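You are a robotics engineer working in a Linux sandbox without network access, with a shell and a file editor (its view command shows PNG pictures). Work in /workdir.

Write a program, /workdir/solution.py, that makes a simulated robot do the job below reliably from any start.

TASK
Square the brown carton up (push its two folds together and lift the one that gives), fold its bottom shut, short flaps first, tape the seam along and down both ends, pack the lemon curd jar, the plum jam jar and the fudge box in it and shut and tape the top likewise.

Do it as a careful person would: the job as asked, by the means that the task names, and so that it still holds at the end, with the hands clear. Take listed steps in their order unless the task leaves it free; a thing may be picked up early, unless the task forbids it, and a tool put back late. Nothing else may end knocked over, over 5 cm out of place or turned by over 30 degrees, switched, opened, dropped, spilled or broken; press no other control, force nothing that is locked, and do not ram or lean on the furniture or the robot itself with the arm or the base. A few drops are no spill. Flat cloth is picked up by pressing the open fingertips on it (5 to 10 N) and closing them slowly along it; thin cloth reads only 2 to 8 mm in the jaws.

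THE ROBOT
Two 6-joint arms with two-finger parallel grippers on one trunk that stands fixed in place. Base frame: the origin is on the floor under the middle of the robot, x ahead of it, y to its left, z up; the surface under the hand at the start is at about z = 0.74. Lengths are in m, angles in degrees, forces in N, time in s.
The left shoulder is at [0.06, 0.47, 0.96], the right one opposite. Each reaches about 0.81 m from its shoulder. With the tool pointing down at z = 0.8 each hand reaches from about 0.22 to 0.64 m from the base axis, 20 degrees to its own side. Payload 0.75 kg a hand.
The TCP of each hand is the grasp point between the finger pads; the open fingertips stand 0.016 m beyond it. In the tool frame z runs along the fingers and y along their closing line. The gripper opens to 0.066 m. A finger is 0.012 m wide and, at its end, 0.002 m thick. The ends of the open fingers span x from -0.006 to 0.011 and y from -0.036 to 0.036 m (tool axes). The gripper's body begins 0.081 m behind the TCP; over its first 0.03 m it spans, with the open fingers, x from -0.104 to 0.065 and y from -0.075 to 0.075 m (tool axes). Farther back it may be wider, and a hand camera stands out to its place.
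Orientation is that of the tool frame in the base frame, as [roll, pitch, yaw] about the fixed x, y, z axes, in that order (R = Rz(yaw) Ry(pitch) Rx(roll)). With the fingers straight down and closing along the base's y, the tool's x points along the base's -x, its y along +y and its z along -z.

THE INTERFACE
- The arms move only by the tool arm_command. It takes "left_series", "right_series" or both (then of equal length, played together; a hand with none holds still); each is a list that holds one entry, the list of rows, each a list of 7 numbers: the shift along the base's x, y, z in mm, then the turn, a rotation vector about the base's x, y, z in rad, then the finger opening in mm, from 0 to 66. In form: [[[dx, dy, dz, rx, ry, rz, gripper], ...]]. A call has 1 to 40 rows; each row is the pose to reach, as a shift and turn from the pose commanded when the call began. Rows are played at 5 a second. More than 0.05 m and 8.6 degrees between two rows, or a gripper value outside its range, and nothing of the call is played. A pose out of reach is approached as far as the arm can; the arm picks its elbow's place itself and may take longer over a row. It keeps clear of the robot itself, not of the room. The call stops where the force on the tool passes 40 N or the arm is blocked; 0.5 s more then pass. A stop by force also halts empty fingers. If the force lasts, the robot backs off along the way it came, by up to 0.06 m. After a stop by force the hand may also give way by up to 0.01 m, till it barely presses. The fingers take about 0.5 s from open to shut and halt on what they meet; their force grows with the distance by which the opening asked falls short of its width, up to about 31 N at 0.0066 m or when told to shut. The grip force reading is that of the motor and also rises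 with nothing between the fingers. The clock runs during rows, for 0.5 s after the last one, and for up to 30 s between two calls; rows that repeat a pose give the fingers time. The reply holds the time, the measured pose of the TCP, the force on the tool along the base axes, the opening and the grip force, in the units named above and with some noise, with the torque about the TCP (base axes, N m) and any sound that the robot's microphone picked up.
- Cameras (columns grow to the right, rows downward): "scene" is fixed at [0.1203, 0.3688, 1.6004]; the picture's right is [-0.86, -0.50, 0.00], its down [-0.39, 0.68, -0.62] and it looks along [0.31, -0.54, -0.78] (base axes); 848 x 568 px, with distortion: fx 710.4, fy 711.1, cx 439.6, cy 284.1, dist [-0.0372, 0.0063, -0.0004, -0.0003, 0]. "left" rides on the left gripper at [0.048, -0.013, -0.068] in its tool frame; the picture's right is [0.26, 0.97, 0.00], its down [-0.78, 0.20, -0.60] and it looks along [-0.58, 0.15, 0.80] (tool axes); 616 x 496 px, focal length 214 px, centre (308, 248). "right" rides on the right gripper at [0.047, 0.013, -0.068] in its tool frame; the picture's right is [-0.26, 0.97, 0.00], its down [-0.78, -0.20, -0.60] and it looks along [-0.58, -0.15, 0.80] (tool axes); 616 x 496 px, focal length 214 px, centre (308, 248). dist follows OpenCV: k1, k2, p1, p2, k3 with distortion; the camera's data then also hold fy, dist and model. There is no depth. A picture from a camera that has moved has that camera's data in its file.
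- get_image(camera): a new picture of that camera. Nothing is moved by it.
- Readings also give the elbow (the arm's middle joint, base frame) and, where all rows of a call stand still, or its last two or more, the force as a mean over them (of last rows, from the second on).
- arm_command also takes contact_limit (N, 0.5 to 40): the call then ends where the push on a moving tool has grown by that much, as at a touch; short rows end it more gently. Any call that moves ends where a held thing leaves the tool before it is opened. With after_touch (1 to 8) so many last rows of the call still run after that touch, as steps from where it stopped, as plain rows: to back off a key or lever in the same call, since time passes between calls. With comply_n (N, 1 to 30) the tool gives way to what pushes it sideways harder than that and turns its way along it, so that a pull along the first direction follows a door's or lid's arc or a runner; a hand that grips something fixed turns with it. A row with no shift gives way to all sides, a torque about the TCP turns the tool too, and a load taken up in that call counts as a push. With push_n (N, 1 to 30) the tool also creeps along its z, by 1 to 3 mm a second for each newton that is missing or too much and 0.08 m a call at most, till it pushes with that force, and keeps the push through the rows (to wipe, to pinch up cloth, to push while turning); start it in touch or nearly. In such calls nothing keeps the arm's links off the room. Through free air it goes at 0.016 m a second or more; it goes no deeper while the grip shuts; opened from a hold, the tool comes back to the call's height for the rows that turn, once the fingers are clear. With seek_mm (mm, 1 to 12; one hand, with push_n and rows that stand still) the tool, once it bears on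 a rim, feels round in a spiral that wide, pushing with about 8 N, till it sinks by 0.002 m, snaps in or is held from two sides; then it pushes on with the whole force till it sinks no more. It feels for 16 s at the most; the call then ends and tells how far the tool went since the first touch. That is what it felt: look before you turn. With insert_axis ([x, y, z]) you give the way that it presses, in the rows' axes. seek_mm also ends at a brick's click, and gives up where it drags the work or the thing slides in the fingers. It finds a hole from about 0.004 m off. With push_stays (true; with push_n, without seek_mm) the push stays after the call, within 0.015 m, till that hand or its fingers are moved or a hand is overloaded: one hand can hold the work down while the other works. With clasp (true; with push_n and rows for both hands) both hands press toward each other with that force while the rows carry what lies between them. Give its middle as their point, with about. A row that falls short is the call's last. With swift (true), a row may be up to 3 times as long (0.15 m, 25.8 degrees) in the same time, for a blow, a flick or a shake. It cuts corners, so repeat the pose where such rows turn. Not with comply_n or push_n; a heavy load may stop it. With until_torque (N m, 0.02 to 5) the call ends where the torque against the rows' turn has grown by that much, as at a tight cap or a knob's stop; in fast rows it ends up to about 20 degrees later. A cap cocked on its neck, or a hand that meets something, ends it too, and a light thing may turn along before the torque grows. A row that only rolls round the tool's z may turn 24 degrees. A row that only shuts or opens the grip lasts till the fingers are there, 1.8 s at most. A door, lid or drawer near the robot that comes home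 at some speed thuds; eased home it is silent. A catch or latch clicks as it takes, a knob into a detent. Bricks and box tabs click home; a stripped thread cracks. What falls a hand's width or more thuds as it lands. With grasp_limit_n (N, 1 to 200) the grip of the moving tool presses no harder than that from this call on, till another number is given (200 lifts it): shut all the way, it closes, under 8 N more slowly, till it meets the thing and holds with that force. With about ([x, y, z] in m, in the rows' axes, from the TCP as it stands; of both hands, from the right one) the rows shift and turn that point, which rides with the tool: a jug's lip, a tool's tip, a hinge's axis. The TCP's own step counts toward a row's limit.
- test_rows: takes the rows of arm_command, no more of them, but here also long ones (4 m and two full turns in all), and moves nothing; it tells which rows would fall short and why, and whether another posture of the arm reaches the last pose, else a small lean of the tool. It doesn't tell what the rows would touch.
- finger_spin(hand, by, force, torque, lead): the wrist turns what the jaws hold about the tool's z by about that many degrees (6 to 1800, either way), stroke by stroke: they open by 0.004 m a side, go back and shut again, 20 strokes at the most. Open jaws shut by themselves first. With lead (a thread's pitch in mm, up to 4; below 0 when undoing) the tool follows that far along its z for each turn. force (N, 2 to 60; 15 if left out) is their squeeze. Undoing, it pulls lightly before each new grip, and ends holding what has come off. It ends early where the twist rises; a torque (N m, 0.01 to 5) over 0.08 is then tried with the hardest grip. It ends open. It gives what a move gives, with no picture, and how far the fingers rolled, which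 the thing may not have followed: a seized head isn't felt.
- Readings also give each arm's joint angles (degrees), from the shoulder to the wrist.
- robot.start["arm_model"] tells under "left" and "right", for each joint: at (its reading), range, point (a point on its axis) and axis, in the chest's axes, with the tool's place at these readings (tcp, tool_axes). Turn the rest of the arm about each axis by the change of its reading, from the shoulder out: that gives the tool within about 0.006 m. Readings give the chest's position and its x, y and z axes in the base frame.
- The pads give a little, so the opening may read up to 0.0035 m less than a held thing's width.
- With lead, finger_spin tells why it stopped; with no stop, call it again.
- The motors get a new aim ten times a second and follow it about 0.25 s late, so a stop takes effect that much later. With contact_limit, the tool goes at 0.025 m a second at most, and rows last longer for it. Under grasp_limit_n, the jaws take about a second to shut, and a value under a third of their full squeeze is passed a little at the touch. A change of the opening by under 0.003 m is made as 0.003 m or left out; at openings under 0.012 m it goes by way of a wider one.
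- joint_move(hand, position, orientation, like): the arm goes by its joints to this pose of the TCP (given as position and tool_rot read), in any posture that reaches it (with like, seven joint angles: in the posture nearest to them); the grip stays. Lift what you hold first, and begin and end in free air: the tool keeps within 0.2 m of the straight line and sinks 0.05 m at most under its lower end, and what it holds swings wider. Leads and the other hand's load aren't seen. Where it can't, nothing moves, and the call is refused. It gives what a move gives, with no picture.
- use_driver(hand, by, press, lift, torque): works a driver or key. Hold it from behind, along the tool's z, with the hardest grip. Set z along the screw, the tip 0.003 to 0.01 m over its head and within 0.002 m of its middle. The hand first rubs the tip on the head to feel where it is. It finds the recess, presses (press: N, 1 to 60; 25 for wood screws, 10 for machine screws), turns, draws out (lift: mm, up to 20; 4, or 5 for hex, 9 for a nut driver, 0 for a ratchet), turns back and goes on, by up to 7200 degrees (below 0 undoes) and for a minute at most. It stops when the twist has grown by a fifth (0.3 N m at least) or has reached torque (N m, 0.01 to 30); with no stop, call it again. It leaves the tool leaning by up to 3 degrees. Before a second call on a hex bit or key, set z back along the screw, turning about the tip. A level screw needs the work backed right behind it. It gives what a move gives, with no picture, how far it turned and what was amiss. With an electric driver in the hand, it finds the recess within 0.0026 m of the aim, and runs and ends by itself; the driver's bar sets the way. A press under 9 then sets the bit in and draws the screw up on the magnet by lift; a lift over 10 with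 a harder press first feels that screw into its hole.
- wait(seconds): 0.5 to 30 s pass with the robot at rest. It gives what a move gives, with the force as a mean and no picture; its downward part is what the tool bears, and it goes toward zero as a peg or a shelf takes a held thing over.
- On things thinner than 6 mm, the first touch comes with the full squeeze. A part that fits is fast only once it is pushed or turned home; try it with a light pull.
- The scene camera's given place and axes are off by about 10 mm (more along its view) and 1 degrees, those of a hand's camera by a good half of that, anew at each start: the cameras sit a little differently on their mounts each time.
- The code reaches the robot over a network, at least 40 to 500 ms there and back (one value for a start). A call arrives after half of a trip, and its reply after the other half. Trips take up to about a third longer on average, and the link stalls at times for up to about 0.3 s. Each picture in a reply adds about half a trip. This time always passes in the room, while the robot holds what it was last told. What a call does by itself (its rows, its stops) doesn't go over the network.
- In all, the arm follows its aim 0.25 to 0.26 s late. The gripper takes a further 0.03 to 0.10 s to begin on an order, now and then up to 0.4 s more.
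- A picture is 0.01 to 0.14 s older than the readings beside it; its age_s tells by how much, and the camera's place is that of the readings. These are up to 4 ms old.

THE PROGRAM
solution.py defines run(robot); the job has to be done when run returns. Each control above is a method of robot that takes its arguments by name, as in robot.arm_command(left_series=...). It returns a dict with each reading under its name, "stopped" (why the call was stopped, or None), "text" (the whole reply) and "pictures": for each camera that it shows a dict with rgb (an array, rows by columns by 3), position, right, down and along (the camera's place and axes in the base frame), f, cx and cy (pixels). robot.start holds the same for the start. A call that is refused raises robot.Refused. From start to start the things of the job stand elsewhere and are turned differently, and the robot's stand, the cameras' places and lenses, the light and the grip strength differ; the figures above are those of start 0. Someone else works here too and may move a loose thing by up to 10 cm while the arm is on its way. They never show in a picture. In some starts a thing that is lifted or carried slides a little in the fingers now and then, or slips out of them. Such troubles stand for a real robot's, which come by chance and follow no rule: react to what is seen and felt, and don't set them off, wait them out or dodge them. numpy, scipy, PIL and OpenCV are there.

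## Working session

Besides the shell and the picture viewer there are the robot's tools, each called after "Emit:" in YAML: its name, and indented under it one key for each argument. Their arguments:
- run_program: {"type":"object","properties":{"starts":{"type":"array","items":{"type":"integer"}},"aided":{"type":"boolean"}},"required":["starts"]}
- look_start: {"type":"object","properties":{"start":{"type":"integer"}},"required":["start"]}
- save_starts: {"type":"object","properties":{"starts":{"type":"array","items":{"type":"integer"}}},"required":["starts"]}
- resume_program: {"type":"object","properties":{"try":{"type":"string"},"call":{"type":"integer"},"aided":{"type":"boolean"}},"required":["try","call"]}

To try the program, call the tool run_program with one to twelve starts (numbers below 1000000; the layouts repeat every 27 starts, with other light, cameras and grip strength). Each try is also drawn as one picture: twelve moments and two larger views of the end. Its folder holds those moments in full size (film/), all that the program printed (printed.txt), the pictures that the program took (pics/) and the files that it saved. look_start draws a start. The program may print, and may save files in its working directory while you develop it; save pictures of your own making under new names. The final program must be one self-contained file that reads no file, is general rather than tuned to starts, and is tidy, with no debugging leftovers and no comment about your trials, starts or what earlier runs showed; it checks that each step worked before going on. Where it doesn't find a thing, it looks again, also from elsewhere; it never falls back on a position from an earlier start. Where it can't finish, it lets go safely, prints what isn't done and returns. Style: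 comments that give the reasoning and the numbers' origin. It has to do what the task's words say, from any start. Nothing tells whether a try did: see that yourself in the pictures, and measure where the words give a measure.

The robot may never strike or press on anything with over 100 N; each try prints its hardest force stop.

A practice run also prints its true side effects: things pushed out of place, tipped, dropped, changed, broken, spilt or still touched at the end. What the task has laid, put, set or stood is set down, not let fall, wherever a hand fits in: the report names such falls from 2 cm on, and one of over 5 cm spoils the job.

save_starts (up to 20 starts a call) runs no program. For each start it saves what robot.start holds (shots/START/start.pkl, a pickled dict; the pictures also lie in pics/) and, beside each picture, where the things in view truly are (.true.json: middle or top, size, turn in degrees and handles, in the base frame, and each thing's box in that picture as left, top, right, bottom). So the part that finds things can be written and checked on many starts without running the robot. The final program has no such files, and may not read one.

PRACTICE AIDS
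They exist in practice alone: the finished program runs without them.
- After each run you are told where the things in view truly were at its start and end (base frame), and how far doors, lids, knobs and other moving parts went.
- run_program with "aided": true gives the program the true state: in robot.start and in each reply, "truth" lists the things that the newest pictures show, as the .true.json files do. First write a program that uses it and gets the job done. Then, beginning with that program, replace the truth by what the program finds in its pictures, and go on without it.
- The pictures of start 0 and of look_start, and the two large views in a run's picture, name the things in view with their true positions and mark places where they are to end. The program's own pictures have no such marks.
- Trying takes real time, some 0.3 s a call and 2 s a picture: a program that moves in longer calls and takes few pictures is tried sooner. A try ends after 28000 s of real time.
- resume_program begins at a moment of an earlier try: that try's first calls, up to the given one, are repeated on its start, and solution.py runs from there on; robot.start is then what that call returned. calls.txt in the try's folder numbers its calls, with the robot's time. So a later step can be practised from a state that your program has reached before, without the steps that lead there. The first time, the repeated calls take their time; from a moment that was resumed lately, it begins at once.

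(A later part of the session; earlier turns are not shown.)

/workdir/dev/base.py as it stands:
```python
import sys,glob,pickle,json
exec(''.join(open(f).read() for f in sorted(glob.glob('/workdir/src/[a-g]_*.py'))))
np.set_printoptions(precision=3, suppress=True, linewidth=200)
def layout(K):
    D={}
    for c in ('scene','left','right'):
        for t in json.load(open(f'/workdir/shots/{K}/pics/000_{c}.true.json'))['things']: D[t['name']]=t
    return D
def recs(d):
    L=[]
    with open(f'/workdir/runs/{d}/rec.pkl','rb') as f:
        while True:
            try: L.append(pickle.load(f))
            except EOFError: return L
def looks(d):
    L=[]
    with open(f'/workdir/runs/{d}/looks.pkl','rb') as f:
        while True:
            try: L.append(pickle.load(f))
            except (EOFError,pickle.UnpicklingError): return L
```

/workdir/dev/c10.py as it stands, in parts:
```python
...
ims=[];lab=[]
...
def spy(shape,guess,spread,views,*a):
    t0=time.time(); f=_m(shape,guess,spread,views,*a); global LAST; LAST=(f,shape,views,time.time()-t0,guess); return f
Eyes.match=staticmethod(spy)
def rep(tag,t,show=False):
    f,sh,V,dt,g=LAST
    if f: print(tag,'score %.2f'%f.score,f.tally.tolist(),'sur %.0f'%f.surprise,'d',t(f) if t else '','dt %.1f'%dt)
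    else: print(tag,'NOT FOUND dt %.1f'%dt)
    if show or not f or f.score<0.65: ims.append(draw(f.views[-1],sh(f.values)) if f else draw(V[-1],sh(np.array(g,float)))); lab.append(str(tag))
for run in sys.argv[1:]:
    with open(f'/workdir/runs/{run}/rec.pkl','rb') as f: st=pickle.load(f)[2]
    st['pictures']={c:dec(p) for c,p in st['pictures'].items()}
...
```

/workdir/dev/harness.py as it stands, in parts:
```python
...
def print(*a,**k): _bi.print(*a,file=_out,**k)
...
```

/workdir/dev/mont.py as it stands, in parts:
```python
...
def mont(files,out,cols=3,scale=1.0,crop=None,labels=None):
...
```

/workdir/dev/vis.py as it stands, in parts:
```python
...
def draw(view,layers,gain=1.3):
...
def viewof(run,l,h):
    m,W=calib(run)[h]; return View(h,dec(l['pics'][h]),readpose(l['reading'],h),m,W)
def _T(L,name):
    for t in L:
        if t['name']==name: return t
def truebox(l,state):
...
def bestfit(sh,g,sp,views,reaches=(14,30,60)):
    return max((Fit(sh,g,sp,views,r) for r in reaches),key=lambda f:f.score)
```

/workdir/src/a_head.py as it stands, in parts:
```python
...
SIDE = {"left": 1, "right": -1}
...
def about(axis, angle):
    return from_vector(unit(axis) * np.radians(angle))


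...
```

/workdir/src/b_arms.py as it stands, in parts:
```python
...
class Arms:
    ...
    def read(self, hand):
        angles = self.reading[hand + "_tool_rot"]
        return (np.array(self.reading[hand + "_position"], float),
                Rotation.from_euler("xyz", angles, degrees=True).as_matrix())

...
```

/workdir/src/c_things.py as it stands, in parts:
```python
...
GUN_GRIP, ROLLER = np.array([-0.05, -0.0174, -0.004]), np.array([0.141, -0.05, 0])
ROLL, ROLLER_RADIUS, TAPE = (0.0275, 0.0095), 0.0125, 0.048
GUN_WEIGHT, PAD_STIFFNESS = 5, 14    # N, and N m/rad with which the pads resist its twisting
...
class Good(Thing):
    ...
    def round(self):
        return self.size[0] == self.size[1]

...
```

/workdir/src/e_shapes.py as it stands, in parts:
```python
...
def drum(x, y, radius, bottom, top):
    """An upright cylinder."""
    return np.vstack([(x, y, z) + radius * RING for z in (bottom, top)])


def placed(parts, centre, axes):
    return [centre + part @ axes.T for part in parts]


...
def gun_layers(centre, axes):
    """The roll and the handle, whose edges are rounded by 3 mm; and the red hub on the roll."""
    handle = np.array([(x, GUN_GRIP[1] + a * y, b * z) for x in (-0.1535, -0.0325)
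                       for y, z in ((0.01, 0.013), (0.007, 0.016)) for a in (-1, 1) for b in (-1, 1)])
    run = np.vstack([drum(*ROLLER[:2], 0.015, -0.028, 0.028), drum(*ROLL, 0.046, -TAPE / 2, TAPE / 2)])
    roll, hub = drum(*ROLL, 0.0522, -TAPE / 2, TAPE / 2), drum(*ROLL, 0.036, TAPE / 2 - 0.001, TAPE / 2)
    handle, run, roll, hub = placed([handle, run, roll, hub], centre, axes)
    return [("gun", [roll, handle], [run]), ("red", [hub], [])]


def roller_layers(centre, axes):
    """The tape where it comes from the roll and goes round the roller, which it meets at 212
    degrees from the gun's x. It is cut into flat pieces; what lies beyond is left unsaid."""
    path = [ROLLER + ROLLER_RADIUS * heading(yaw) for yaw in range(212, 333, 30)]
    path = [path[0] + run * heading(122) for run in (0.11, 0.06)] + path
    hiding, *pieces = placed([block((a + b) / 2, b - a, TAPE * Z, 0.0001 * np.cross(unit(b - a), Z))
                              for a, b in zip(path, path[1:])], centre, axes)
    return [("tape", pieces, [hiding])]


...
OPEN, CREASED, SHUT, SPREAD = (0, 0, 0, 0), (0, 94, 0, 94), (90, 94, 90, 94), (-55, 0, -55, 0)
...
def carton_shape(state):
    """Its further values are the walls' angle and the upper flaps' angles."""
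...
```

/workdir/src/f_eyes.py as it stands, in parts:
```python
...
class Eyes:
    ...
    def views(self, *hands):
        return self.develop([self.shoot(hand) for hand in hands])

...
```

View /workdir/v/a.png

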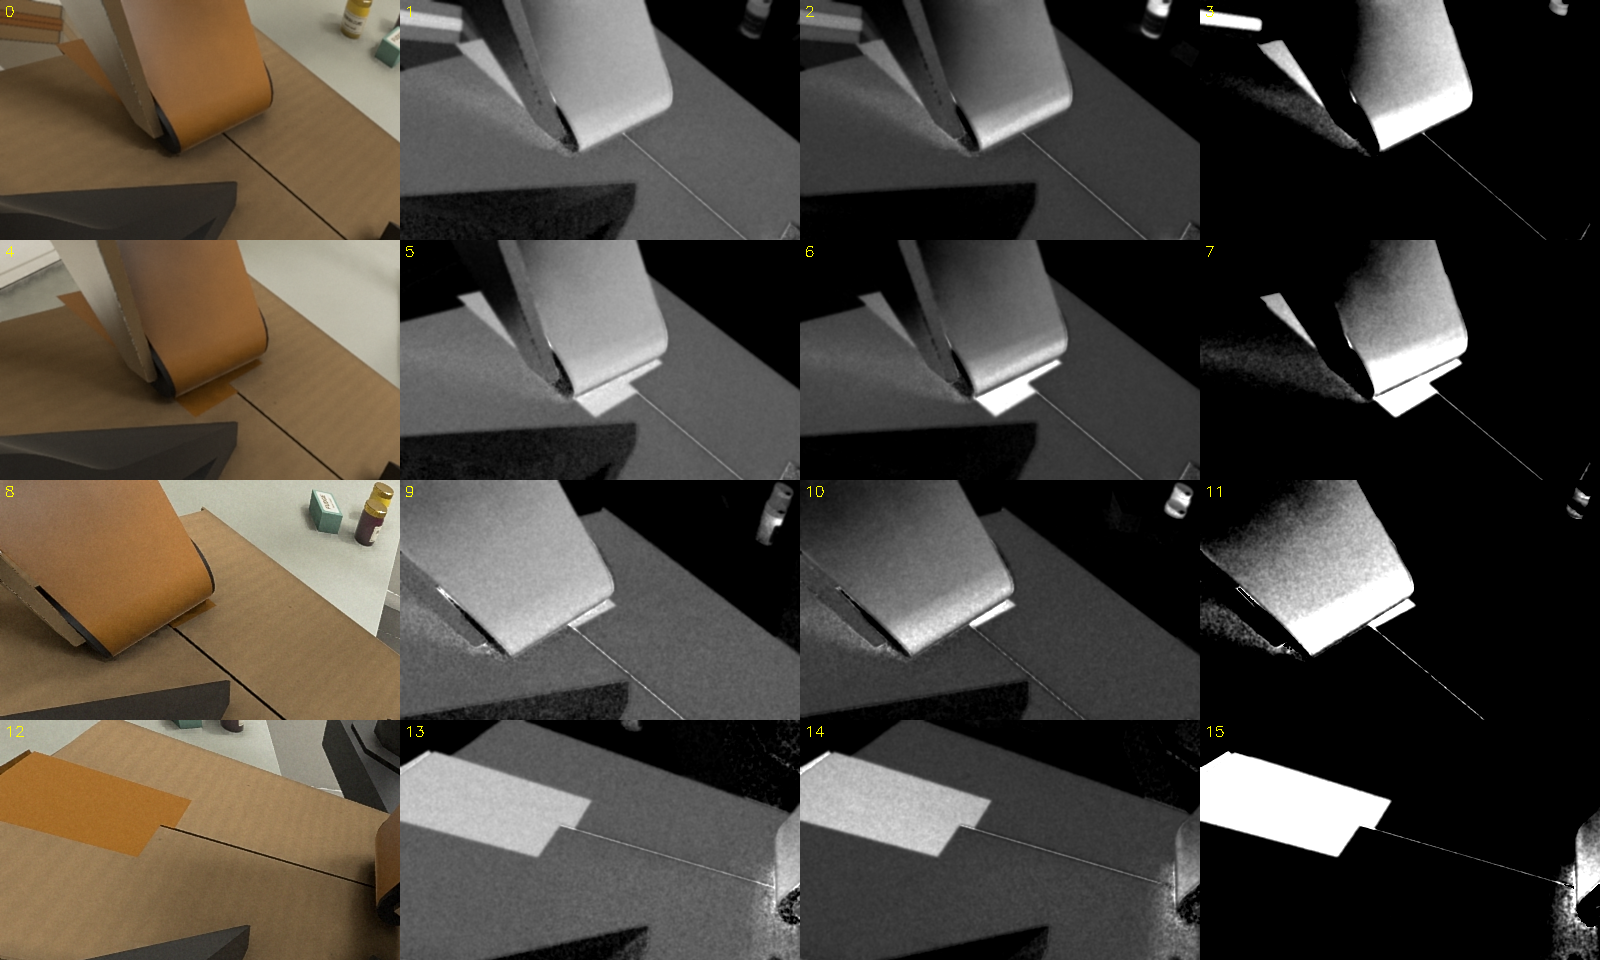

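```bash
cd /workdir && sed -i 's/for run in (0.11, 0.06)\]/for run in (0.11, 0.025)]/' src/e_shapes.py && cat > dev/c8.py <<'EOF'
exec(open('/workdir/dev/vis.py').read())
def gl(centre, axes, G):
    handle = np.array([(x, G[2] + a * y, b * z) for x in G[:2]
                       for y, z in ((G[3], G[4]-0.003), (G[3]-0.003, G[4])) for a in (-1, 1) for b in (-1, 1)])
    run = np.vstack([drum(*ROLLER[:2], 0.015, -0.028, 0.028), drum(*G[5:7], 0.046, -TAPE / 2, TAPE / 2)])
    roll, hub = drum(*G[5:7], G[7], -G[10], G[8]), drum(*G[5:7], G[9], G[8] - 0.001, G[8])
    handle, run, roll, hub = placed([handle, run, roll, hub], centre, axes)
    return [("gun", [roll, handle], [run]), ("red", [hub], [])]
G0=np.array((-0.1535, -0.0325, -0.0174, 0.01, 0.016, 0.0275, 0.0095, 0.0522, 0.024, 0.036,0.024)); ims=[]
for run in ('070_start4','070_start11'):
    L=[l for l in looks(run) if l['tag'][0] in('gun','survey')][:3]
    t=_T(L[0]['truth'],'red tape gun'); V=[viewof(run,l,'right') for l in L]
    for v in V: v.slack=(0.008,0.04)
    sh=lambda g: gl(np.array(t['centre']),about(Z,t['yaw']),g)
    f=bestfit(sh,G0,[0.0003,0.004,0.0003,0.002,0.003,0.004,0.004,0.004,0.003,0.004,0.01],V); print(run,f.values*1000,f.doubt*1000,f.tally.tolist(),round(f.score,2))
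    ims+=[draw(v,sh(f.values)) for v in f.views[2:]]
l=looks('070_start4')[36]; tb=truebox(l,'on end'); print(tb,[ (t['name'],t['centre']) for t in l['truth'] if 'wall' in t['name'] or t['name']=='brown carton'])
V=[viewof('070_start4',l,h) for h in SIDE]
for v in V: v.slack=(0.008,0.04)
sh=carton_shape('on end'); f=bestfit(sh,[*tb[0][:2],tb[1],90,*SHUT],[0.03,0.03,10,2,1,1,1,1],V); print(f.values,f.tally,f.score)
ims+=[draw(v,sh(f.values)) for v in f.views]
mont(ims[:6],'v/a.png',4,0.64)
EOF
python3 dev/c8.py
```

```text
070_start4 [-153.526  -28.772  -17.405   10.29    15.739   30.643    9.263   52.549   24.957   36.424   23.962] [0.299 1.702 0.299 0.271 1.451 2.179 0.831 0.788 1.996 0.553 3.935] [[334, 341], [318, 322], [283, 322]] 0.81
070_start11 [-153.52   -30.35   -17.392   10.048   15.749   29.912    8.901   52.717   24.364   36.342   26.222] [0.299 1.802 0.299 0.273 2.149 2.369 0.879 0.83  2.058 0.586 3.802] [[305, 317], [330, 337], [235, 247]] 0.86
(array([ 0.369, -0.066,  0.849]), np.float64(-27.567207500915643)) [('brown carton left wall', [0.366, -0.07, 0.742]), ('brown carton', [0.333, -0.134, 0.849]), ('brown carton back wall', [0.404, 0.002, 0.848]), ('brown carton right wall', [0.37, -0.062, 0.955])]
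[  0.365  -0.067 -27.089  88.396  90.005  94.     90.     94.   ] [[105 115]
 [199 202]] 0.8348829303388393
```

View /workdir/v/a.png

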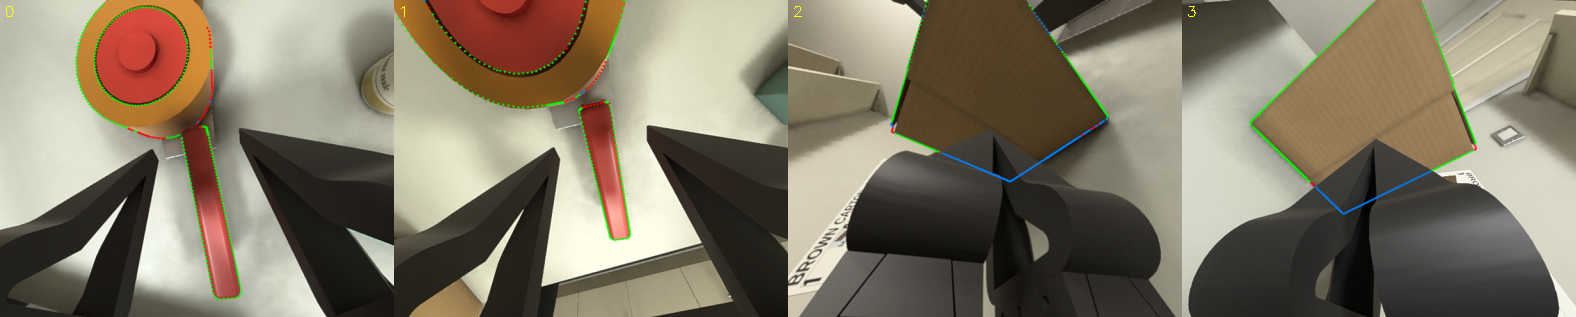

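```bash
cd /workdir && sed -i 's/(0.0275, 0.0095)/(0.0305, 0.009)/' src/c_things.py && sed -i 's/(-0.1535, -0.0325)/(-0.1535, -0.03)/; s/0.0522, -TAPE/0.0527, -TAPE/; s/drum(\*ROLL, 0.036,/drum(*ROLL, 0.0364,/' src/e_shapes.py && python3 dev/c10.py 070_start4 070_start11 | grep -v "'good'" | sed 's/np.float64//'; grep -h -A0 "grip\|roller error" runs/070_start4/out.txt runs/070_start11/out.txt | head -24; python3 -c "
exec(open('dev/base.py').read()); print(about(Y,-47)@np.diag([1,-1,-1.])@-GUN_GRIP)"
```

```text
('070_start4', 'flat') score 0.84 [[135, 137], [460, 470], [286, 288], [426, 432]] sur 28 d ([4.0, -2.0], (-0.9)) dt 0.8
  gun score 0.84 [[0, 0], [279, 294], [15, 15], [332, 340]] sur 10 d ([7.0, 9.0], -1) dt 0.1
  fudge box score 0.95 [[120, 120], [112, 112], [120, 120], [0, 0]] sur 6 d ([8.0, 2.0], 0) dt 0.8
  first jar score 0.86 [[53, 53], [46, 46], [54, 56], [0, 1]] sur 6 d ([7.0, 2.0], 0) dt 0.3
  second jar score 0.91 [[57, 57], [19, 19], [52, 52], [0, 0]] sur 5 d ([1.0, 7.0], 0) dt 0.4
(16, 'box', 'lying') score 0.74 [[252, 299], [331, 333]] sur 4 d ([-2.0, -2.0], (-0.3)) dt 0.4
(17, 'box', 'lying') score 0.87 [[118, 124], [221, 226]] sur 4 d ([1.0, -4.0], (-1.0)) dt 0.1
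(20, 'box', 'bottom up') score 0.90 [[226, 232], [227, 233]] sur 1 d ([-4.0, 1.0], (0.6)) dt 0.1
(21, 'box', 'creased') score 0.76 [[200, 217], [252, 270]] sur 3 d ([-7.0, -1.0], (1.0)) dt 0.4
(22, 'box', 'creased') score 0.77 [[361, 387]] sur 1 d ([-3.0, 0.0], (1.0)) dt 0.3
(23, 'box', 'creased') score 0.88 [[449, 463], [407, 420]] sur 5 d ([-2.0, -3.0], (0.6)) dt 0.1
(24, 'gun') score 0.94 [[319, 321]] sur 2 d ([-6.0, 3.0], 1) dt 0.0
(25, 'gun') score 0.61 [[285, 324]] sur 4 d ([-7.0, 6.0], 1) dt 0.2
(26, 'held') score 0.80 [[161, 169]] sur 3 d [13.3  0.2 -4.5 -0.7 -3.3 -0.3] dt 0.1
(27, 'roller', 'taped') score 0.66 [[188, 208]] sur 4 d ([-7.0, -8.0], (-1.4)) dt 0.2
(29, 'roller', 'taped') NOT FOUND dt 0.1
(32, 'gun') score 0.86 [[322, 335]] sur 1 d ([-5.0, 5.0], 1) dt 0.0
(33, 'box', 'taped') score 0.63 [[207, 230], [234, 268]] sur 5 d ([-7.0, -3.0], (-0.3)) dt 0.4
(36, 'box', 'on end') NOT FOUND dt 2.3
(39, 'box', 'upright') score 0.82 [[108, 130], [342, 343]] sur 4 d ([-6.0, -2.0], (0.7)) dt 0.1
(40, 'box', 'spread') score 0.87 [[164, 177], [262, 262]] sur 6 d ([-5.0, -2.0], (1.0)) dt 0.1
(43, 'box', 'spread') NOT FOUND dt 1.3
(44, 'packed', 'fudge box') score 0.79 [[38, 38]] sur 0 d ([-5.0, -0.0], 2) dt 0.0
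(47, 'box', 'spread') score 0.94 [[172, 172]] sur 2 d ([-1.0, 4.0], (1.5)) dt 0.1
(48, 'packed', 'lemon curd jar') score 0.82 [[47, 47]] sur 2 d ([-1.0, 3.0], 0) dt 0.0
(51, 'box', 'spread') score 0.90 [[198, 200]] sur 7 d ([-2.0, -0.0], (1.0)) dt 0.1
(52, 'packed', 'plum jam jar') score 0.83 [[55, 55]] sur 3 d ([3.0, -0.0], 0) dt 0.0
(53, 'box', 'spread') score 0.57 [[249, 280], [192, 195]] sur 50 d ([6.0, -28.0], (0.2)) dt 0.4
(54, 'box', 'half shut') score 0.91 [[396, 403]] sur 4 d ([-1.0, -15.0], (0.4)) dt 0.1
(55, 'gun') score 0.91 [[333, 339]] sur 1 d ([-5.0, -15.0], -4) dt 0.0
(56, 'gun') score 0.68 [[292, 323]] sur 3 d ([-6.0, -2.0], 1) dt 0.2
(57, 'held') score 0.80 [[156, 163]] sur 4 d [15.5  0.4 -4.8 -0.4 -2.3 -0.1] dt 0.0
(58, 'roller', 'shut') score 0.69 [[232, 248]] sur 21 d ([4.0, -1.0], (-0.2)) dt 0.2
(60, 'roller', 'shut') NOT FOUND dt 0.1
(63, 'gun') score 0.88 [[325, 335]] sur 1 d ([-8.0, -5.0], 0) dt 0.0
{'left': array([-1.022, -0.456,  0.   ,  0.511,  0.625, -1.156,  1.093]), 'right': array([-1.422,  0.044,  0.   ,  1.253,  0.127, -1.027, -2.419])}
('070_start11', 'flat') score 0.92 [[143, 144], [539, 544], [528, 536], [568, 569]] sur 12 d ([-1.0, -5.0], (-1.0)) dt 0.5
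  gun score 0.84 [[0, 0], [71, 71], [50, 50], [304, 316]] sur 14 d ([-12.0, 1.0], -1) dt 0.4
  fudge box score 0.96 [[120, 120], [0, 0], [120, 120], [0, 0]] sur 1 d ([6.0, -3.0], -1) dt 0.7
  first jar score 0.91 [[55, 55], [46, 46], [57, 57], [0, 0]] sur 7 d ([-0.0, 4.0], 0) dt 0.3
  second jar score 0.79 [[53, 53], [0, 0], [54, 54], [0, 5]] sur 1 d ([20.0, -3.0], 0) dt 0.5
(18, 'box', 'lying') score 0.84 [[322, 333], [239, 246]] sur 13 d ([-2.0, -2.0], (-0.2)) dt 0.1
(19, 'box', 'lying') score 0.85 [[130, 131], [228, 236]] sur 12 d ([-9.0, -7.0], (-0.1)) dt 0.1
(22, 'box', 'bottom up') score 0.85 [[195, 206], [178, 179]] sur 7 d ([-10.0, -6.0], (-0.2)) dt 0.1
(23, 'box', 'creased') score 0.66 [[163, 198], [186, 190]] sur 5 d ([-10.0, -3.0], (0.3)) dt 0.4
(24, 'box', 'creased') score 0.73 [[402, 438]] sur 1 d ([-8.0, -10.0], (-0.0)) dt 0.3
(25, 'box', 'creased') score 0.80 [[383, 394], [331, 356]] sur 11 d ([-10.0, -5.0], (0.4)) dt 0.3
(26, 'gun') score 0.90 [[329, 336]] sur 3 d ([-6.0, -11.0], 1) dt 0.0
(27, 'gun') score 0.81 [[233, 245]] sur 2 d ([-7.0, -9.0], 1) dt 0.1
28 ('held',) the gun is not seen in the fingers
(28, 'held') NOT FOUND dt 0.1
(29, 'roller', 'taped') score 0.78 [[177, 187]] sur 4 d ([-8.0, -2.0], (-1.9)) dt 0.2
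(31, 'roller', 'taped') score 0.69 [[85, 92]] sur 1 d [-3.  6. 11.] dt 0.1
(34, 'gun') score 0.93 [[310, 314]] sur 0 d ([-6.0, -11.0], 0) dt 0.0
(35, 'box', 'taped') score 0.73 [[214, 234], [196, 203]] sur 17 d ([-14.0, -8.0], (0.8)) dt 0.4
(38, 'box', 'on end') NOT FOUND dt 2.6
(41, 'box', 'upright') score 0.77 [[142, 166], [244, 245]] sur 6 d ([-15.0, -3.0], (0.3)) dt 0.4
(42, 'box', 'spread') score 0.93 [[205, 207], [189, 189]] sur 8 d ([-9.0, -3.0], (-0.3)) dt 0.1
(45, 'box', 'spread') NOT FOUND dt 1.5
(46, 'packed', 'fudge box') score 0.79 [[37, 37]] sur 1 d ([-10.0, -9.0], 0) dt 0.0
(49, 'box', 'spread') score 0.87 [[166, 169]] sur 5 d ([-8.0, -3.0], (0.3)) dt 0.1
(50, 'packed', 'lemon curd jar') score 0.84 [[54, 54]] sur 1 d ([-8.0, -5.0], 0) dt 0.0
(53, 'box', 'spread') score 0.87 [[183, 186]] sur 7 d ([-8.0, -5.0], (0.8)) dt 0.1
(54, 'packed', 'plum jam jar') score 0.81 [[43, 43]] sur 1 d ([-7.0, -6.0], 0) dt 0.0
(55, 'box', 'spread') score 0.57 [[213, 217], [155, 206]] sur 7 d ([-6.0, -9.0], (1.3)) dt 0.4
(56, 'box', 'half shut') score 0.91 [[314, 318]] sur 5 d ([-3.0, -12.0], (1.1)) dt 0.1
(57, 'gun') score 0.91 [[336, 340]] sur 6 d None dt 0.0
(58, 'gun') score 0.92 [[255, 258]] sur 3 d ([-5.0, -15.0], 0) dt 0.1
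59 ('held',) the gun is not seen in the fingers
(59, 'held') NOT FOUND dt 0.2
(60, 'roller', 'shut') score 0.72 [[191, 207]] sur 3 d ([-16.0, -5.0], (-1.2)) dt 0.2
{'left': array([ 1.455,  0.539,  0.   , -1.349, -0.123,  0.942,  0.385]), 'right': array([-0.203,  1.003,  0.   ,  1.095, -2.739, -0.318, -0.361])}
     grip [ 0.043 -0.015  0.034] [ -2.862 -48.946  -1.008]
--
      roller error [7. 6. 1.]
--
      roller error [-2.  0. -1.]
--
      roller error [-2.  1.  2.]
--
      roller error [-7.  1.  0.]
--
      roller error [-8. -1.  1.]
--
     grip [ 0.047 -0.015  0.033] [ -1.99  -47.684  -1.191]
--
      roller error [3. 4. 2.]
--
      roller error [-1.  2. -0.]
--
      roller error [-5.  2. -1.]
--
      roller error [-6. -0. -2.]
--
      roller error [-7.  0. -3.]
--
[ 0.037 -0.017  0.034]
```

View /workdir/v/a.png

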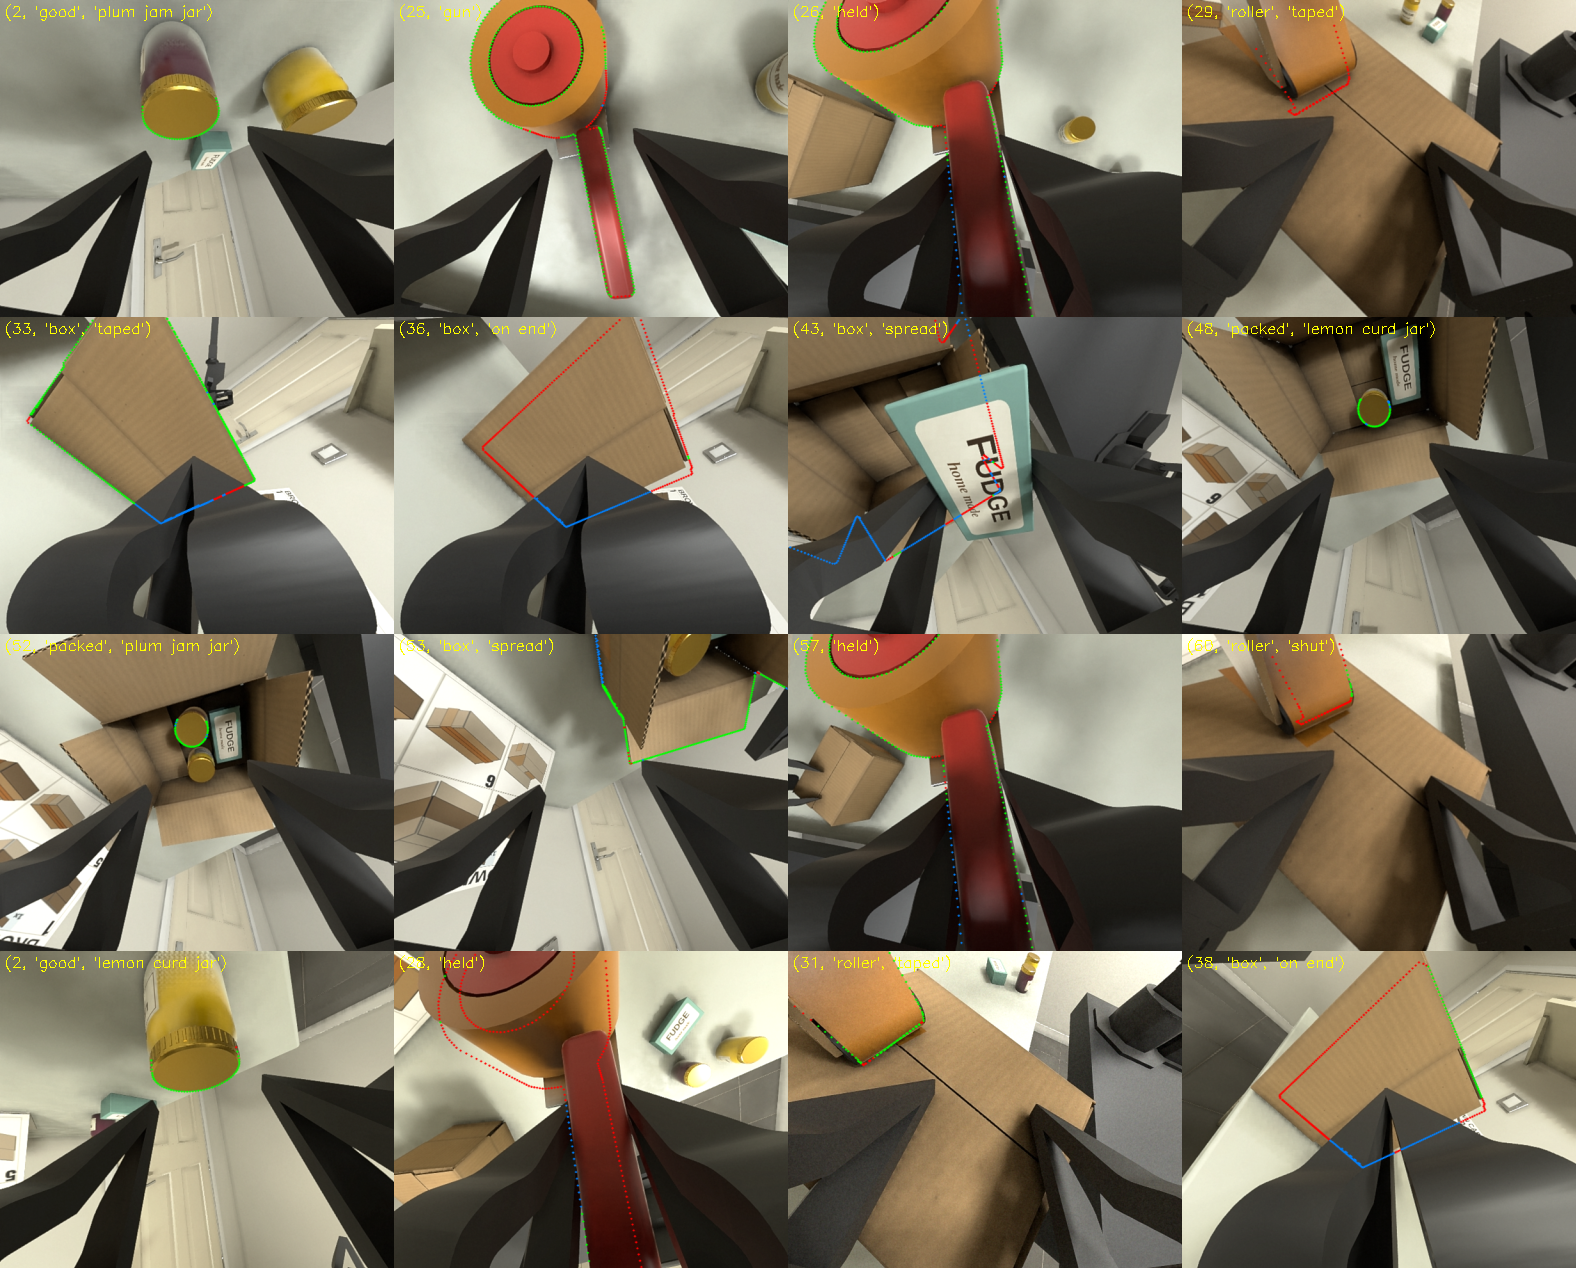

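```bash
cd /workdir && python3 - <<'EOF'
s=open('dev/c10.py').read()
s=s.replace("    else: print(tag,'NOT FOUND dt %.1f'%dt)\n","""    else:
        print(tag,'NOT FOUND dt %.1f'%dt)
        F=[Fit(sh,g,SP,V,r) for r in (14,30,60,100)]; print('     ',[(round(f.score,2),f.tally.tolist(),round(f.surprise)) for f in F]); f=max(F,key=lambda f:f.score); show=2; print('     ',f.values-g)
""").replace("global LAST;","global LAST,SP; SP=spread;").replace("    if show or not f or f.score<0.65: ims.append(draw(f.views[-1],sh(f.values)) if f else draw(V[-1],sh(np.array(g,float)))); lab.append(str(tag))","    if show==2:\n        for v in f.views[-2:]: ims.append(draw(v,sh(f.values))); lab.append(str(tag))")
open('dev/c10.py','w').write(s)
EOF
python3 dev/c10.py 070_start4 070_start11 | grep -A2 NOT | sed 's/np.float64//g'
```

```text
(29, 'roller', 'taped') NOT FOUND dt 0.1
      [((0.37), [[71, 88]], 1), ((0.35), [[71, 89]], 1), ((0.37), [[71, 88]], 1), ((0.37), [[71, 88]], 1)]
      [-0.003 -0.004  0.012  0.     0.    -0.   ]
--
(36, 'box', 'on end') NOT FOUND dt 2.4
      [((0.44), [[105, 167], [199, 202]], 5), ((0.44), [[105, 166], [196, 199]], 5), ((0.45), [[105, 166], [199, 202]], 5), ((0.44), [[105, 167], [196, 199]], 4)]
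      [-0.017  0.003 -2.211 -3.135  0.006  0.    -0.001  0.   ]
--
(43, 'box', 'spread') NOT FOUND dt 1.5
      [((-0.56), [[59, 124]], 7), ((-0.59), [[60, 129]], 7), ((-0.72), [[57, 138]], 1), ((-0.66), [[59, 136]], 1)]
      [-0.     0.011 -0.906 -0.929  1.373  1.442 -0.935  6.328]
--
(60, 'roller', 'shut') NOT FOUND dt 0.1
      [((0.42), [[75, 91]], 2), ((-0.2), [[53, 89]], 2), ((-0.47), [[43, 87]], 3), ((-0.46), [[44, 88]], 3)]
      [-0.005  0.02   0.01   0.     0.    -0.   ]
--
(28, 'held') NOT FOUND dt 0.2
      [((-0.84), [[73, 192]], 5), ((0.33), [[127, 158]], 15), ((0.33), [[128, 159]], 15), ((0.34), [[127, 157]], 15)]
      [ 0.014  0.006 -0.009 -0.006 -0.039  0.002]
--
(38, 'box', 'on end') NOT FOUND dt 2.4
      [((0.42), [[107, 170], [197, 201]], 6), ((0.42), [[107, 171], [197, 201]], 6), ((0.42), [[108, 171], [197, 201]], 6), ((0.43), [[108, 171], [197, 201]], 6)]
      [-0.021 -0.003 -2.192 -2.644 -0.     0.    -0.001  0.   ]
--
(45, 'box', 'spread') NOT FOUND dt 1.3
      [((-0.8), [[50, 130]], 4), ((-0.79), [[51, 131]], 4), ((-0.83), [[59, 156]], 4), ((-0.82), [[59, 154]], 4)]
      [-0.008 -0.003 -2.835 -0.271  4.814  1.978  6.627  4.033]
--
(59, 'held') NOT FOUND dt 0.1
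      [((-1.51), [[26, 186]], 3), ((-1.22), [[50, 198]], 8), ((-0.0), [[93, 134]], 20), ((0.02), [[94, 134]], 20)]
      [ 0.013  0.006 -0.011 -0.004  0.323  0.003]
```

View /workdir/v/a.png

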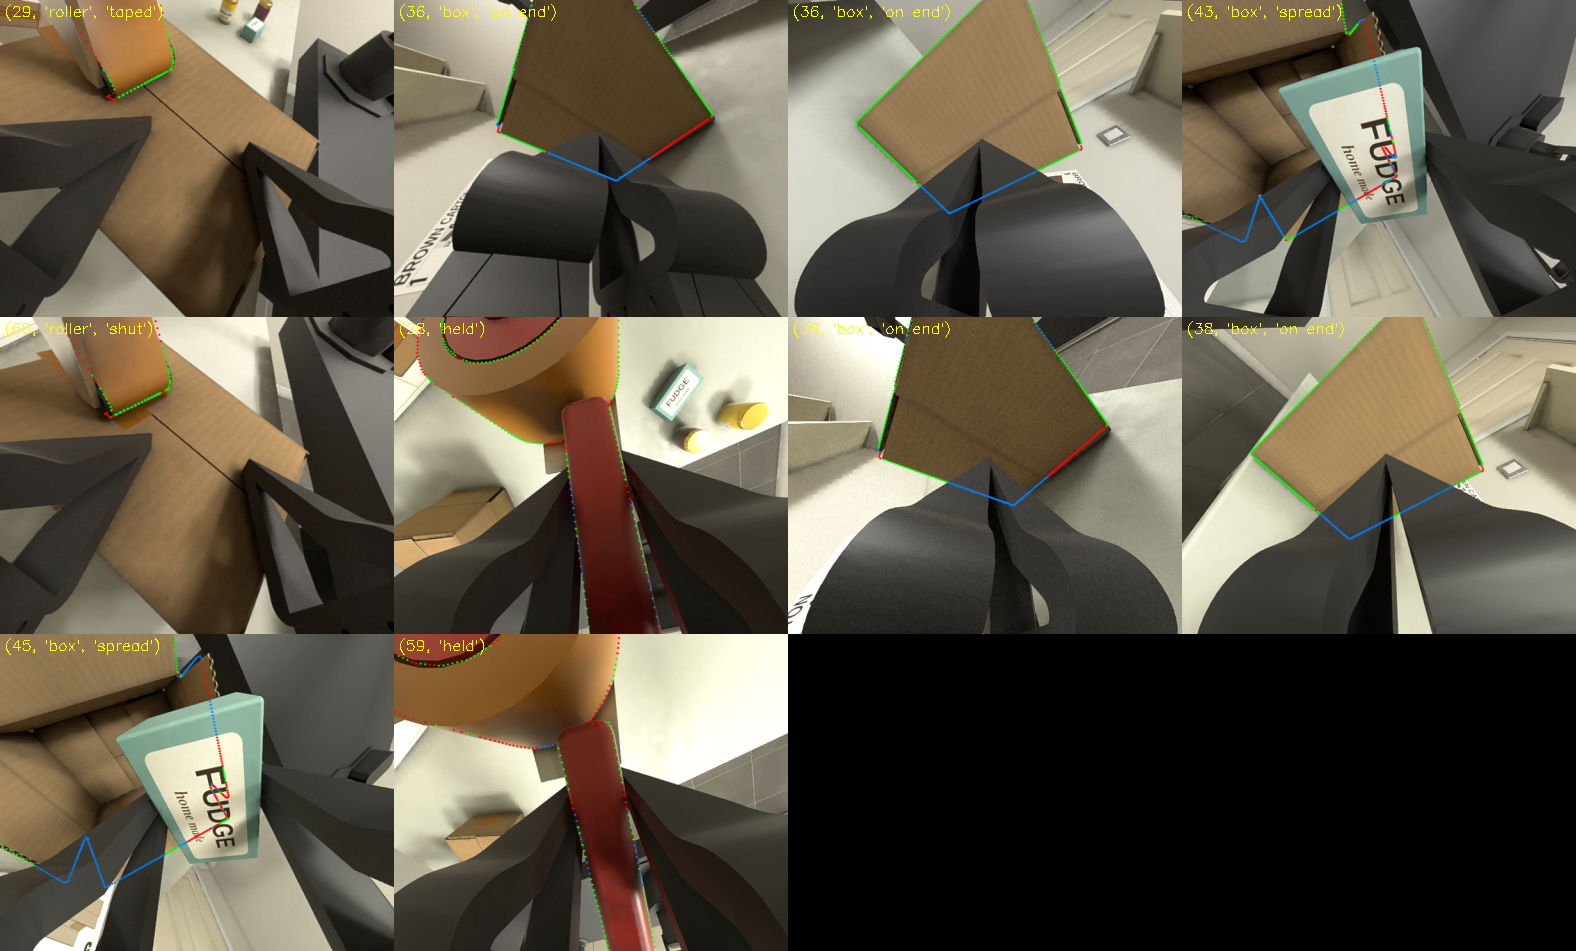

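Emit:
run_program:
  starts: [4,11,0,8]
  aided: true

```text
start 4: the program ran to its end; ended at 3 s after 3 calls; force stops 0; side effects: none; picture: runs/072_start4/film.png
truly, at the start (base frame, m): brown carton middle [0.341, -0.131, 0.742], turned -44.0 degrees; lemon curd jar middle [0.315, 0.182, 0.772], turned -136.0 degrees; brown carton inside top [0.312, -0.161, 0.818], turned -44.0 degrees; plum jam jar middle [0.387, 0.087, 0.772], turned 77.0 degrees; fudge box middle [0.463, 0.229, 0.757], turned 36.0 degrees; brown carton left wall middle [0.319, -0.11, 0.748], turned to 2.0 degrees (shut 90.0, open 0.0); brown carton left bottom flap middle [0.262, -0.169, 0.748], turned to 0.0 degrees (shut 90.0, open 0.0); brown carton left top flap middle [0.377, -0.051, 0.748], turned to 0.0 degrees (shut 90.0, open 0.0); brown carton front bottom flap middle [0.281, -0.193, 0.742], turned to 0.0 degrees (shut 90.0, open 0.0); brown carton front top flap middle [0.401, -0.069, 0.742], turned to 0.0 degrees (shut 90.0, open 0.0); brown carton back wall middle [0.449, -0.235, 0.751], turned to 178.0 degrees (shut 90.0, open 0.0); brown carton back bottom flap middle [0.389, -0.297, 0.751], turned to 0.0 degrees (shut 90.0, open 0.0); brown carton back top flap middle [0.509, -0.173, 0.751], turned to 0.0 degrees (shut 90.0, open 0.0); red tape gun middle [0.422, -0.47, 0.769], turned 20.0 degrees
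truly, at the end (base frame, m): brown carton middle [0.341, -0.131, 0.742], turned -44.0 degrees; lemon curd jar middle [0.315, 0.182, 0.772], turned -136.0 degrees; brown carton inside top [0.312, -0.161, 0.818], turned -44.0 degrees; plum jam jar middle [0.387, 0.087, 0.772], turned 77.0 degrees; fudge box middle [0.463, 0.229, 0.757], turned 36.0 degrees; brown carton back bottom flap middle [0.389, -0.297, 0.751], turned to 0.0 degrees (shut 90.0, open 0.0); red tape gun middle [0.422, -0.47, 0.769], turned 20.0 degrees; brown carton left top flap middle [0.377, -0.051, 0.748], turned to 0.0 degrees (shut 90.0, open 0.0); brown carton front bottom flap middle [0.281, -0.193, 0.742], turned to 0.0 degrees (shut 90.0, open 0.0); brown carton left bottom flap middle [0.262, -0.169, 0.748], turned to 0.0 degrees (shut 90.0, open 0.0); brown carton back wall middle [0.449, -0.235, 0.751], turned to 178.0 degrees (shut 90.0, open 0.0); brown carton left wall middle [0.319, -0.11, 0.748], turned to 2.0 degrees (shut 90.0, open 0.0); brown carton front top flap middle [0.401, -0.069, 0.742], turned to 0.0 degrees (shut 90.0, open 0.0)
truly, parts that move: brown carton left wall turns from 90 (shut) to 0 (open) degrees: 2 at the start, 2 to 2 on the way, 2 at the end; brown carton left bottom flap turns from 90 (shut) to 0 (open) degrees: 0 at the start, 0 to 0 on the way, 0 at the end; brown carton left top flap turns from 90 (shut) to 0 (open) degrees: 0 at the start, 0 to 0 on the way, 0 at the end; brown carton front bottom flap turns from 90 (shut) to 0 (open) degrees: 0 at the start, 0 to 0 on the way, 0 at the end; brown carton front top flap turns from 90 (shut) to 0 (open) degrees: 0 at the start, 0 to 0 on the way, 0 at the end; brown carton back wall turns from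 90 (shut) to 0 (open) degrees: 178 at the start, 178 to 178 on the way, 178 at the end; brown carton back bottom flap turns from 90 (shut) to 0 (open) degrees: 0 at the start, 0 to 0 on the way, 0 at the end; brown carton back top flap turns from 90 (shut) to 0 (open) degrees: 0 at the start, 0 to 0 on the way, 0 at the end
<run_path>.Trouble: the left hand cannot reach [0.47 0.14 1.13]

start 11: the program ran to its end; ended at 3 s after 3 calls; force stops 0; side effects: none; picture: runs/072_start11/film.png
truly, at the start (base frame, m): brown carton middle [0.494, -0.057, 0.742], turned -88.0 degrees; lemon curd jar middle [0.336, 0.157, 0.772], turned 67.0 degrees; brown carton inside top [0.452, -0.058, 0.818], turned -88.0 degrees; plum jam jar middle [0.69, 0.217, 0.772], turned 40.0 degrees; fudge box middle [0.558, 0.223, 0.757], turned 90.0 degrees; brown carton left bottom flap middle [0.411, -0.029, 0.748], turned to 0.0 degrees (shut 90.0, open 0.0); brown carton front bottom flap middle [0.408, -0.06, 0.742], turned to 0.0 degrees (shut 90.0, open 0.0); brown carton back bottom flap middle [0.413, -0.209, 0.751], turned to 0.0 degrees (shut 90.0, open 0.0); brown carton left wall middle [0.493, -0.027, 0.748], turned to 2.0 degrees (shut 90.0, open 0.0); brown carton right bottom flap middle [0.418, -0.239, 0.744], turned to -0.0 degrees (shut 90.0, open 0.0); brown carton back wall middle [0.499, -0.207, 0.751], turned to 178.0 degrees (shut 90.0, open 0.0); brown carton left top flap middle [0.576, -0.024, 0.748], turned to 0.0 degrees (shut 90.0, open 0.0); brown carton right wall middle [0.5, -0.237, 0.744], turned to 2.0 degrees (shut 90.0, open 0.0); brown carton front top flap middle [0.581, -0.054, 0.742], turned to 0.0 degrees (shut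 90.0, open 0.0); brown carton back top flap middle [0.586, -0.204, 0.751], turned to 0.0 degrees (shut 90.0, open 0.0)
truly, at the end (base frame, m): lemon curd jar middle [0.336, 0.157, 0.772], turned 67.0 degrees; brown carton inside top [0.452, -0.058, 0.818], turned -88.0 degrees; plum jam jar middle [0.69, 0.217, 0.772], turned 40.0 degrees; fudge box middle [0.558, 0.223, 0.757], turned 90.0 degrees; brown carton right bottom flap middle [0.418, -0.239, 0.744], turned to -0.0 degrees (shut 90.0, open 0.0); brown carton back bottom flap middle [0.413, -0.209, 0.751], turned to 0.0 degrees (shut 90.0, open 0.0); brown carton left bottom flap middle [0.411, -0.029, 0.748], turned to 0.0 degrees (shut 90.0, open 0.0); brown carton front bottom flap middle [0.408, -0.06, 0.742], turned to 0.0 degrees (shut 90.0, open 0.0)
truly, parts that move: brown carton left bottom flap turns from 90 (shut) to 0 (open) degrees: 0 at the start, 0 to 0 on the way, 0 at the end; brown carton front bottom flap turns from 90 (shut) to 0 (open) degrees: 0 at the start, 0 to 0 on the way, 0 at the end; brown carton back bottom flap turns from 90 (shut) to 0 (open) degrees: 0 at the start, 0 to 0 on the way, 0 at the end; brown carton left wall turns from 90 (shut) to 0 (open) degrees: 2 at the start, 2 to 2 on the way, 2 at the end; brown carton right bottom flap turns from 90 (shut) to 0 (open) degrees: -0 at the start, -0 to -0 on the way, -0 at the end; brown carton back wall turns from 90 (shut) to 0 (open) degrees: 178 at the start, 178 to 178 on the way, 178 at the end; brown carton left top flap turns from 90 (shut) to 0 (open) degrees: 0 at the start, 0 to 0 on the way, 0 at the end; brown carton right wall turns from 90 (shut) to 0 (open) degrees: 2 at the start, 2 to 2 on the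 way, 2 at the end
<run_path>.Trouble: the left hand cannot reach [0.47 0.14 1.13]

start 0: the program ran to its end; ended at 3 s after 3 calls; force stops 0; side effects: none; picture: runs/072_start0/film.png
truly, at the start (base frame, m): brown carton middle [0.396, -0.131, 0.742], turned -110.0 degrees; lemon curd jar middle [0.314, 0.042, 0.772], turned 162.0 degrees; brown carton inside top [0.356, -0.117, 0.818], turned -110.0 degrees; plum jam jar middle [0.558, 0.129, 0.772], turned -64.0 degrees; fudge box middle [0.434, 0.211, 0.757], turned -163.0 degrees; brown carton left bottom flap middle [0.329, -0.075, 0.748], turned to 0.0 degrees (shut 90.0, open 0.0); brown carton left wall middle [0.406, -0.103, 0.748], turned to 2.0 degrees (shut 90.0, open 0.0); brown carton front bottom flap middle [0.315, -0.102, 0.742], turned to 0.0 degrees (shut 90.0, open 0.0); brown carton back bottom flap middle [0.264, -0.243, 0.751], turned to 0.0 degrees (shut 90.0, open 0.0); brown carton back wall middle [0.345, -0.272, 0.751], turned to 178.0 degrees (shut 90.0, open 0.0); brown carton left top flap middle [0.484, -0.131, 0.748], turned to 0.0 degrees (shut 90.0, open 0.0); brown carton front top flap middle [0.477, -0.16, 0.742], turned to 0.0 degrees (shut 90.0, open 0.0); brown carton back top flap middle [0.426, -0.301, 0.751], turned to 0.0 degrees (shut 90.0, open 0.0)
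truly, at the end (base frame, m): lemon curd jar middle [0.314, 0.042, 0.772], turned 162.0 degrees; brown carton inside top [0.356, -0.117, 0.818], turned -110.0 degrees; plum jam jar middle [0.558, 0.129, 0.772], turned -64.0 degrees; fudge box middle [0.434, 0.211, 0.757], turned -163.0 degrees; brown carton back wall middle [0.345, -0.272, 0.751], turned to 178.0 degrees (shut 90.0, open 0.0); brown carton back bottom flap middle [0.264, -0.243, 0.751], turned to 0.0 degrees (shut 90.0, open 0.0); brown carton back top flap middle [0.426, -0.301, 0.751], turned to 0.0 degrees (shut 90.0, open 0.0); brown carton left bottom flap middle [0.329, -0.075, 0.748], turned to 0.0 degrees (shut 90.0, open 0.0); brown carton front bottom flap middle [0.315, -0.102, 0.742], turned to 0.0 degrees (shut 90.0, open 0.0)
truly, parts that move: brown carton left bottom flap turns from 90 (shut) to 0 (open) degrees: 0 at the start, 0 to 0 on the way, 0 at the end; brown carton left wall turns from 90 (shut) to 0 (open) degrees: 2 at the start, 2 to 2 on the way, 2 at the end; brown carton front bottom flap turns from 90 (shut) to 0 (open) degrees: 0 at the start, 0 to 0 on the way, 0 at the end; brown carton back bottom flap turns from 90 (shut) to 0 (open) degrees: 0 at the start, 0 to 0 on the way, 0 at the end; brown carton back wall turns from 90 (shut) to 0 (open) degrees: 178 at the start, 178 to 178 on the way, 178 at the end; brown carton left top flap turns from 90 (shut) to 0 (open) degrees: 0 at the start, 0 to 0 on the way, 0 at the end; brown carton front top flap turns from 90 (shut) to 0 (open) degrees: 0 at the start, 0 to 0 on the way, 0 at the end; brown carton back top flap turns from 90 (shut) to 0 (open) degrees: 0 at the start, 0 to 0 on the way, 0 at the end
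<run_path>.Trouble: the left hand cannot reach [0.47 0.14 1.13]

start 8: the program ran to its end; ended at 3 s after 3 calls; force stops 0; side effects: none; picture: runs/072_start8/film.png
truly, at the start (base frame, m): brown carton middle [0.401, -0.157, 0.742], turned -90.0 degrees; lemon curd jar middle [0.433, 0.02, 0.772], turned -168.0 degrees; brown carton inside top [0.359, -0.157, 0.818], turned -90.0 degrees; plum jam jar middle [0.432, 0.107, 0.772], turned 180.0 degrees; fudge box middle [0.601, 0.034, 0.757], turned -148.0 degrees; brown carton back bottom flap middle [0.314, -0.307, 0.751], turned to 0.0 degrees (shut 90.0, open 0.0); brown carton back wall middle [0.401, -0.307, 0.751], turned to 178.0 degrees (shut 90.0, open 0.0); brown carton left bottom flap middle [0.318, -0.127, 0.748], turned to 0.0 degrees (shut 90.0, open 0.0); brown carton left wall middle [0.401, -0.127, 0.748], turned to 2.0 degrees (shut 90.0, open 0.0); brown carton front bottom flap middle [0.314, -0.157, 0.742], turned to 0.0 degrees (shut 90.0, open 0.0); brown carton right bottom flap middle [0.318, -0.337, 0.744], turned to -0.0 degrees (shut 90.0, open 0.0); brown carton right wall middle [0.401, -0.338, 0.744], turned to 2.0 degrees (shut 90.0, open 0.0); brown carton back top flap middle [0.487, -0.307, 0.751], turned to 0.0 degrees (shut 90.0, open 0.0); brown carton left top flap middle [0.483, -0.127, 0.748], turned to 0.0 degrees (shut 90.0, open 0.0); brown carton front top flap middle [0.487, -0.158, 0.742], turned to 0.0 degrees (shut 90.0, open 0.0); brown carton right top flap middle [0.483, -0.338, 0.744], turned to -0.0 degrees (shut 90.0, open 0.0)
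truly, at the end (base frame, m): lemon curd jar middle [0.433, 0.02, 0.772], turned -168.0 degrees; brown carton inside top [0.359, -0.157, 0.818], turned -90.0 degrees; plum jam jar middle [0.432, 0.107, 0.772], turned 180.0 degrees; fudge box middle [0.601, 0.034, 0.757], turned -148.0 degrees; brown carton back bottom flap middle [0.314, -0.307, 0.751], turned to 0.0 degrees (shut 90.0, open 0.0); brown carton right bottom flap middle [0.318, -0.337, 0.744], turned to -0.0 degrees (shut 90.0, open 0.0); brown carton back wall middle [0.401, -0.307, 0.751], turned to 178.0 degrees (shut 90.0, open 0.0); brown carton right wall middle [0.401, -0.338, 0.744], turned to 2.0 degrees (shut 90.0, open 0.0); brown carton back top flap middle [0.487, -0.307, 0.751], turned to 0.0 degrees (shut 90.0, open 0.0); brown carton right top flap middle [0.483, -0.338, 0.744], turned to -0.0 degrees (shut 90.0, open 0.0); brown carton front bottom flap middle [0.314, -0.157, 0.742], turned to 0.0 degrees (shut 90.0, open 0.0); brown carton left bottom flap middle [0.318, -0.127, 0.748], turned to 0.0 degrees (shut 90.0, open 0.0)
truly, parts that move: brown carton back bottom flap turns from 90 (shut) to 0 (open) degrees: 0 at the start, 0 to 0 on the way, 0 at the end; brown carton back wall turns from 90 (shut) to 0 (open) degrees: 178 at the start, 178 to 178 on the way, 178 at the end; brown carton left bottom flap turns from 90 (shut) to 0 (open) degrees: 0 at the start, 0 to 0 on the way, 0 at the end; brown carton left wall turns from 90 (shut) to 0 (open) degrees: 2 at the start, 2 to 2 on the way, 2 at the end; brown carton front bottom flap turns from 90 (shut) to 0 (open) degrees: 0 at the start, 0 to 0 on the way, 0 at the end; brown carton right bottom flap turns from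 90 (shut) to 0 (open) degrees: -0 at the start, -0 to -0 on the way, -0 at the end; brown carton right wall turns from 90 (shut) to 0 (open) degrees: 2 at the start, 2 to 2 on the way, 2 at the end; brown carton back top flap turns from 90 (shut) to 0 (open) degrees: 0 at the start, 0 to 0 on the way, 0 at the end
<run_path>.Trouble: the left hand cannot reach [0.47 0.14 1.13]
```

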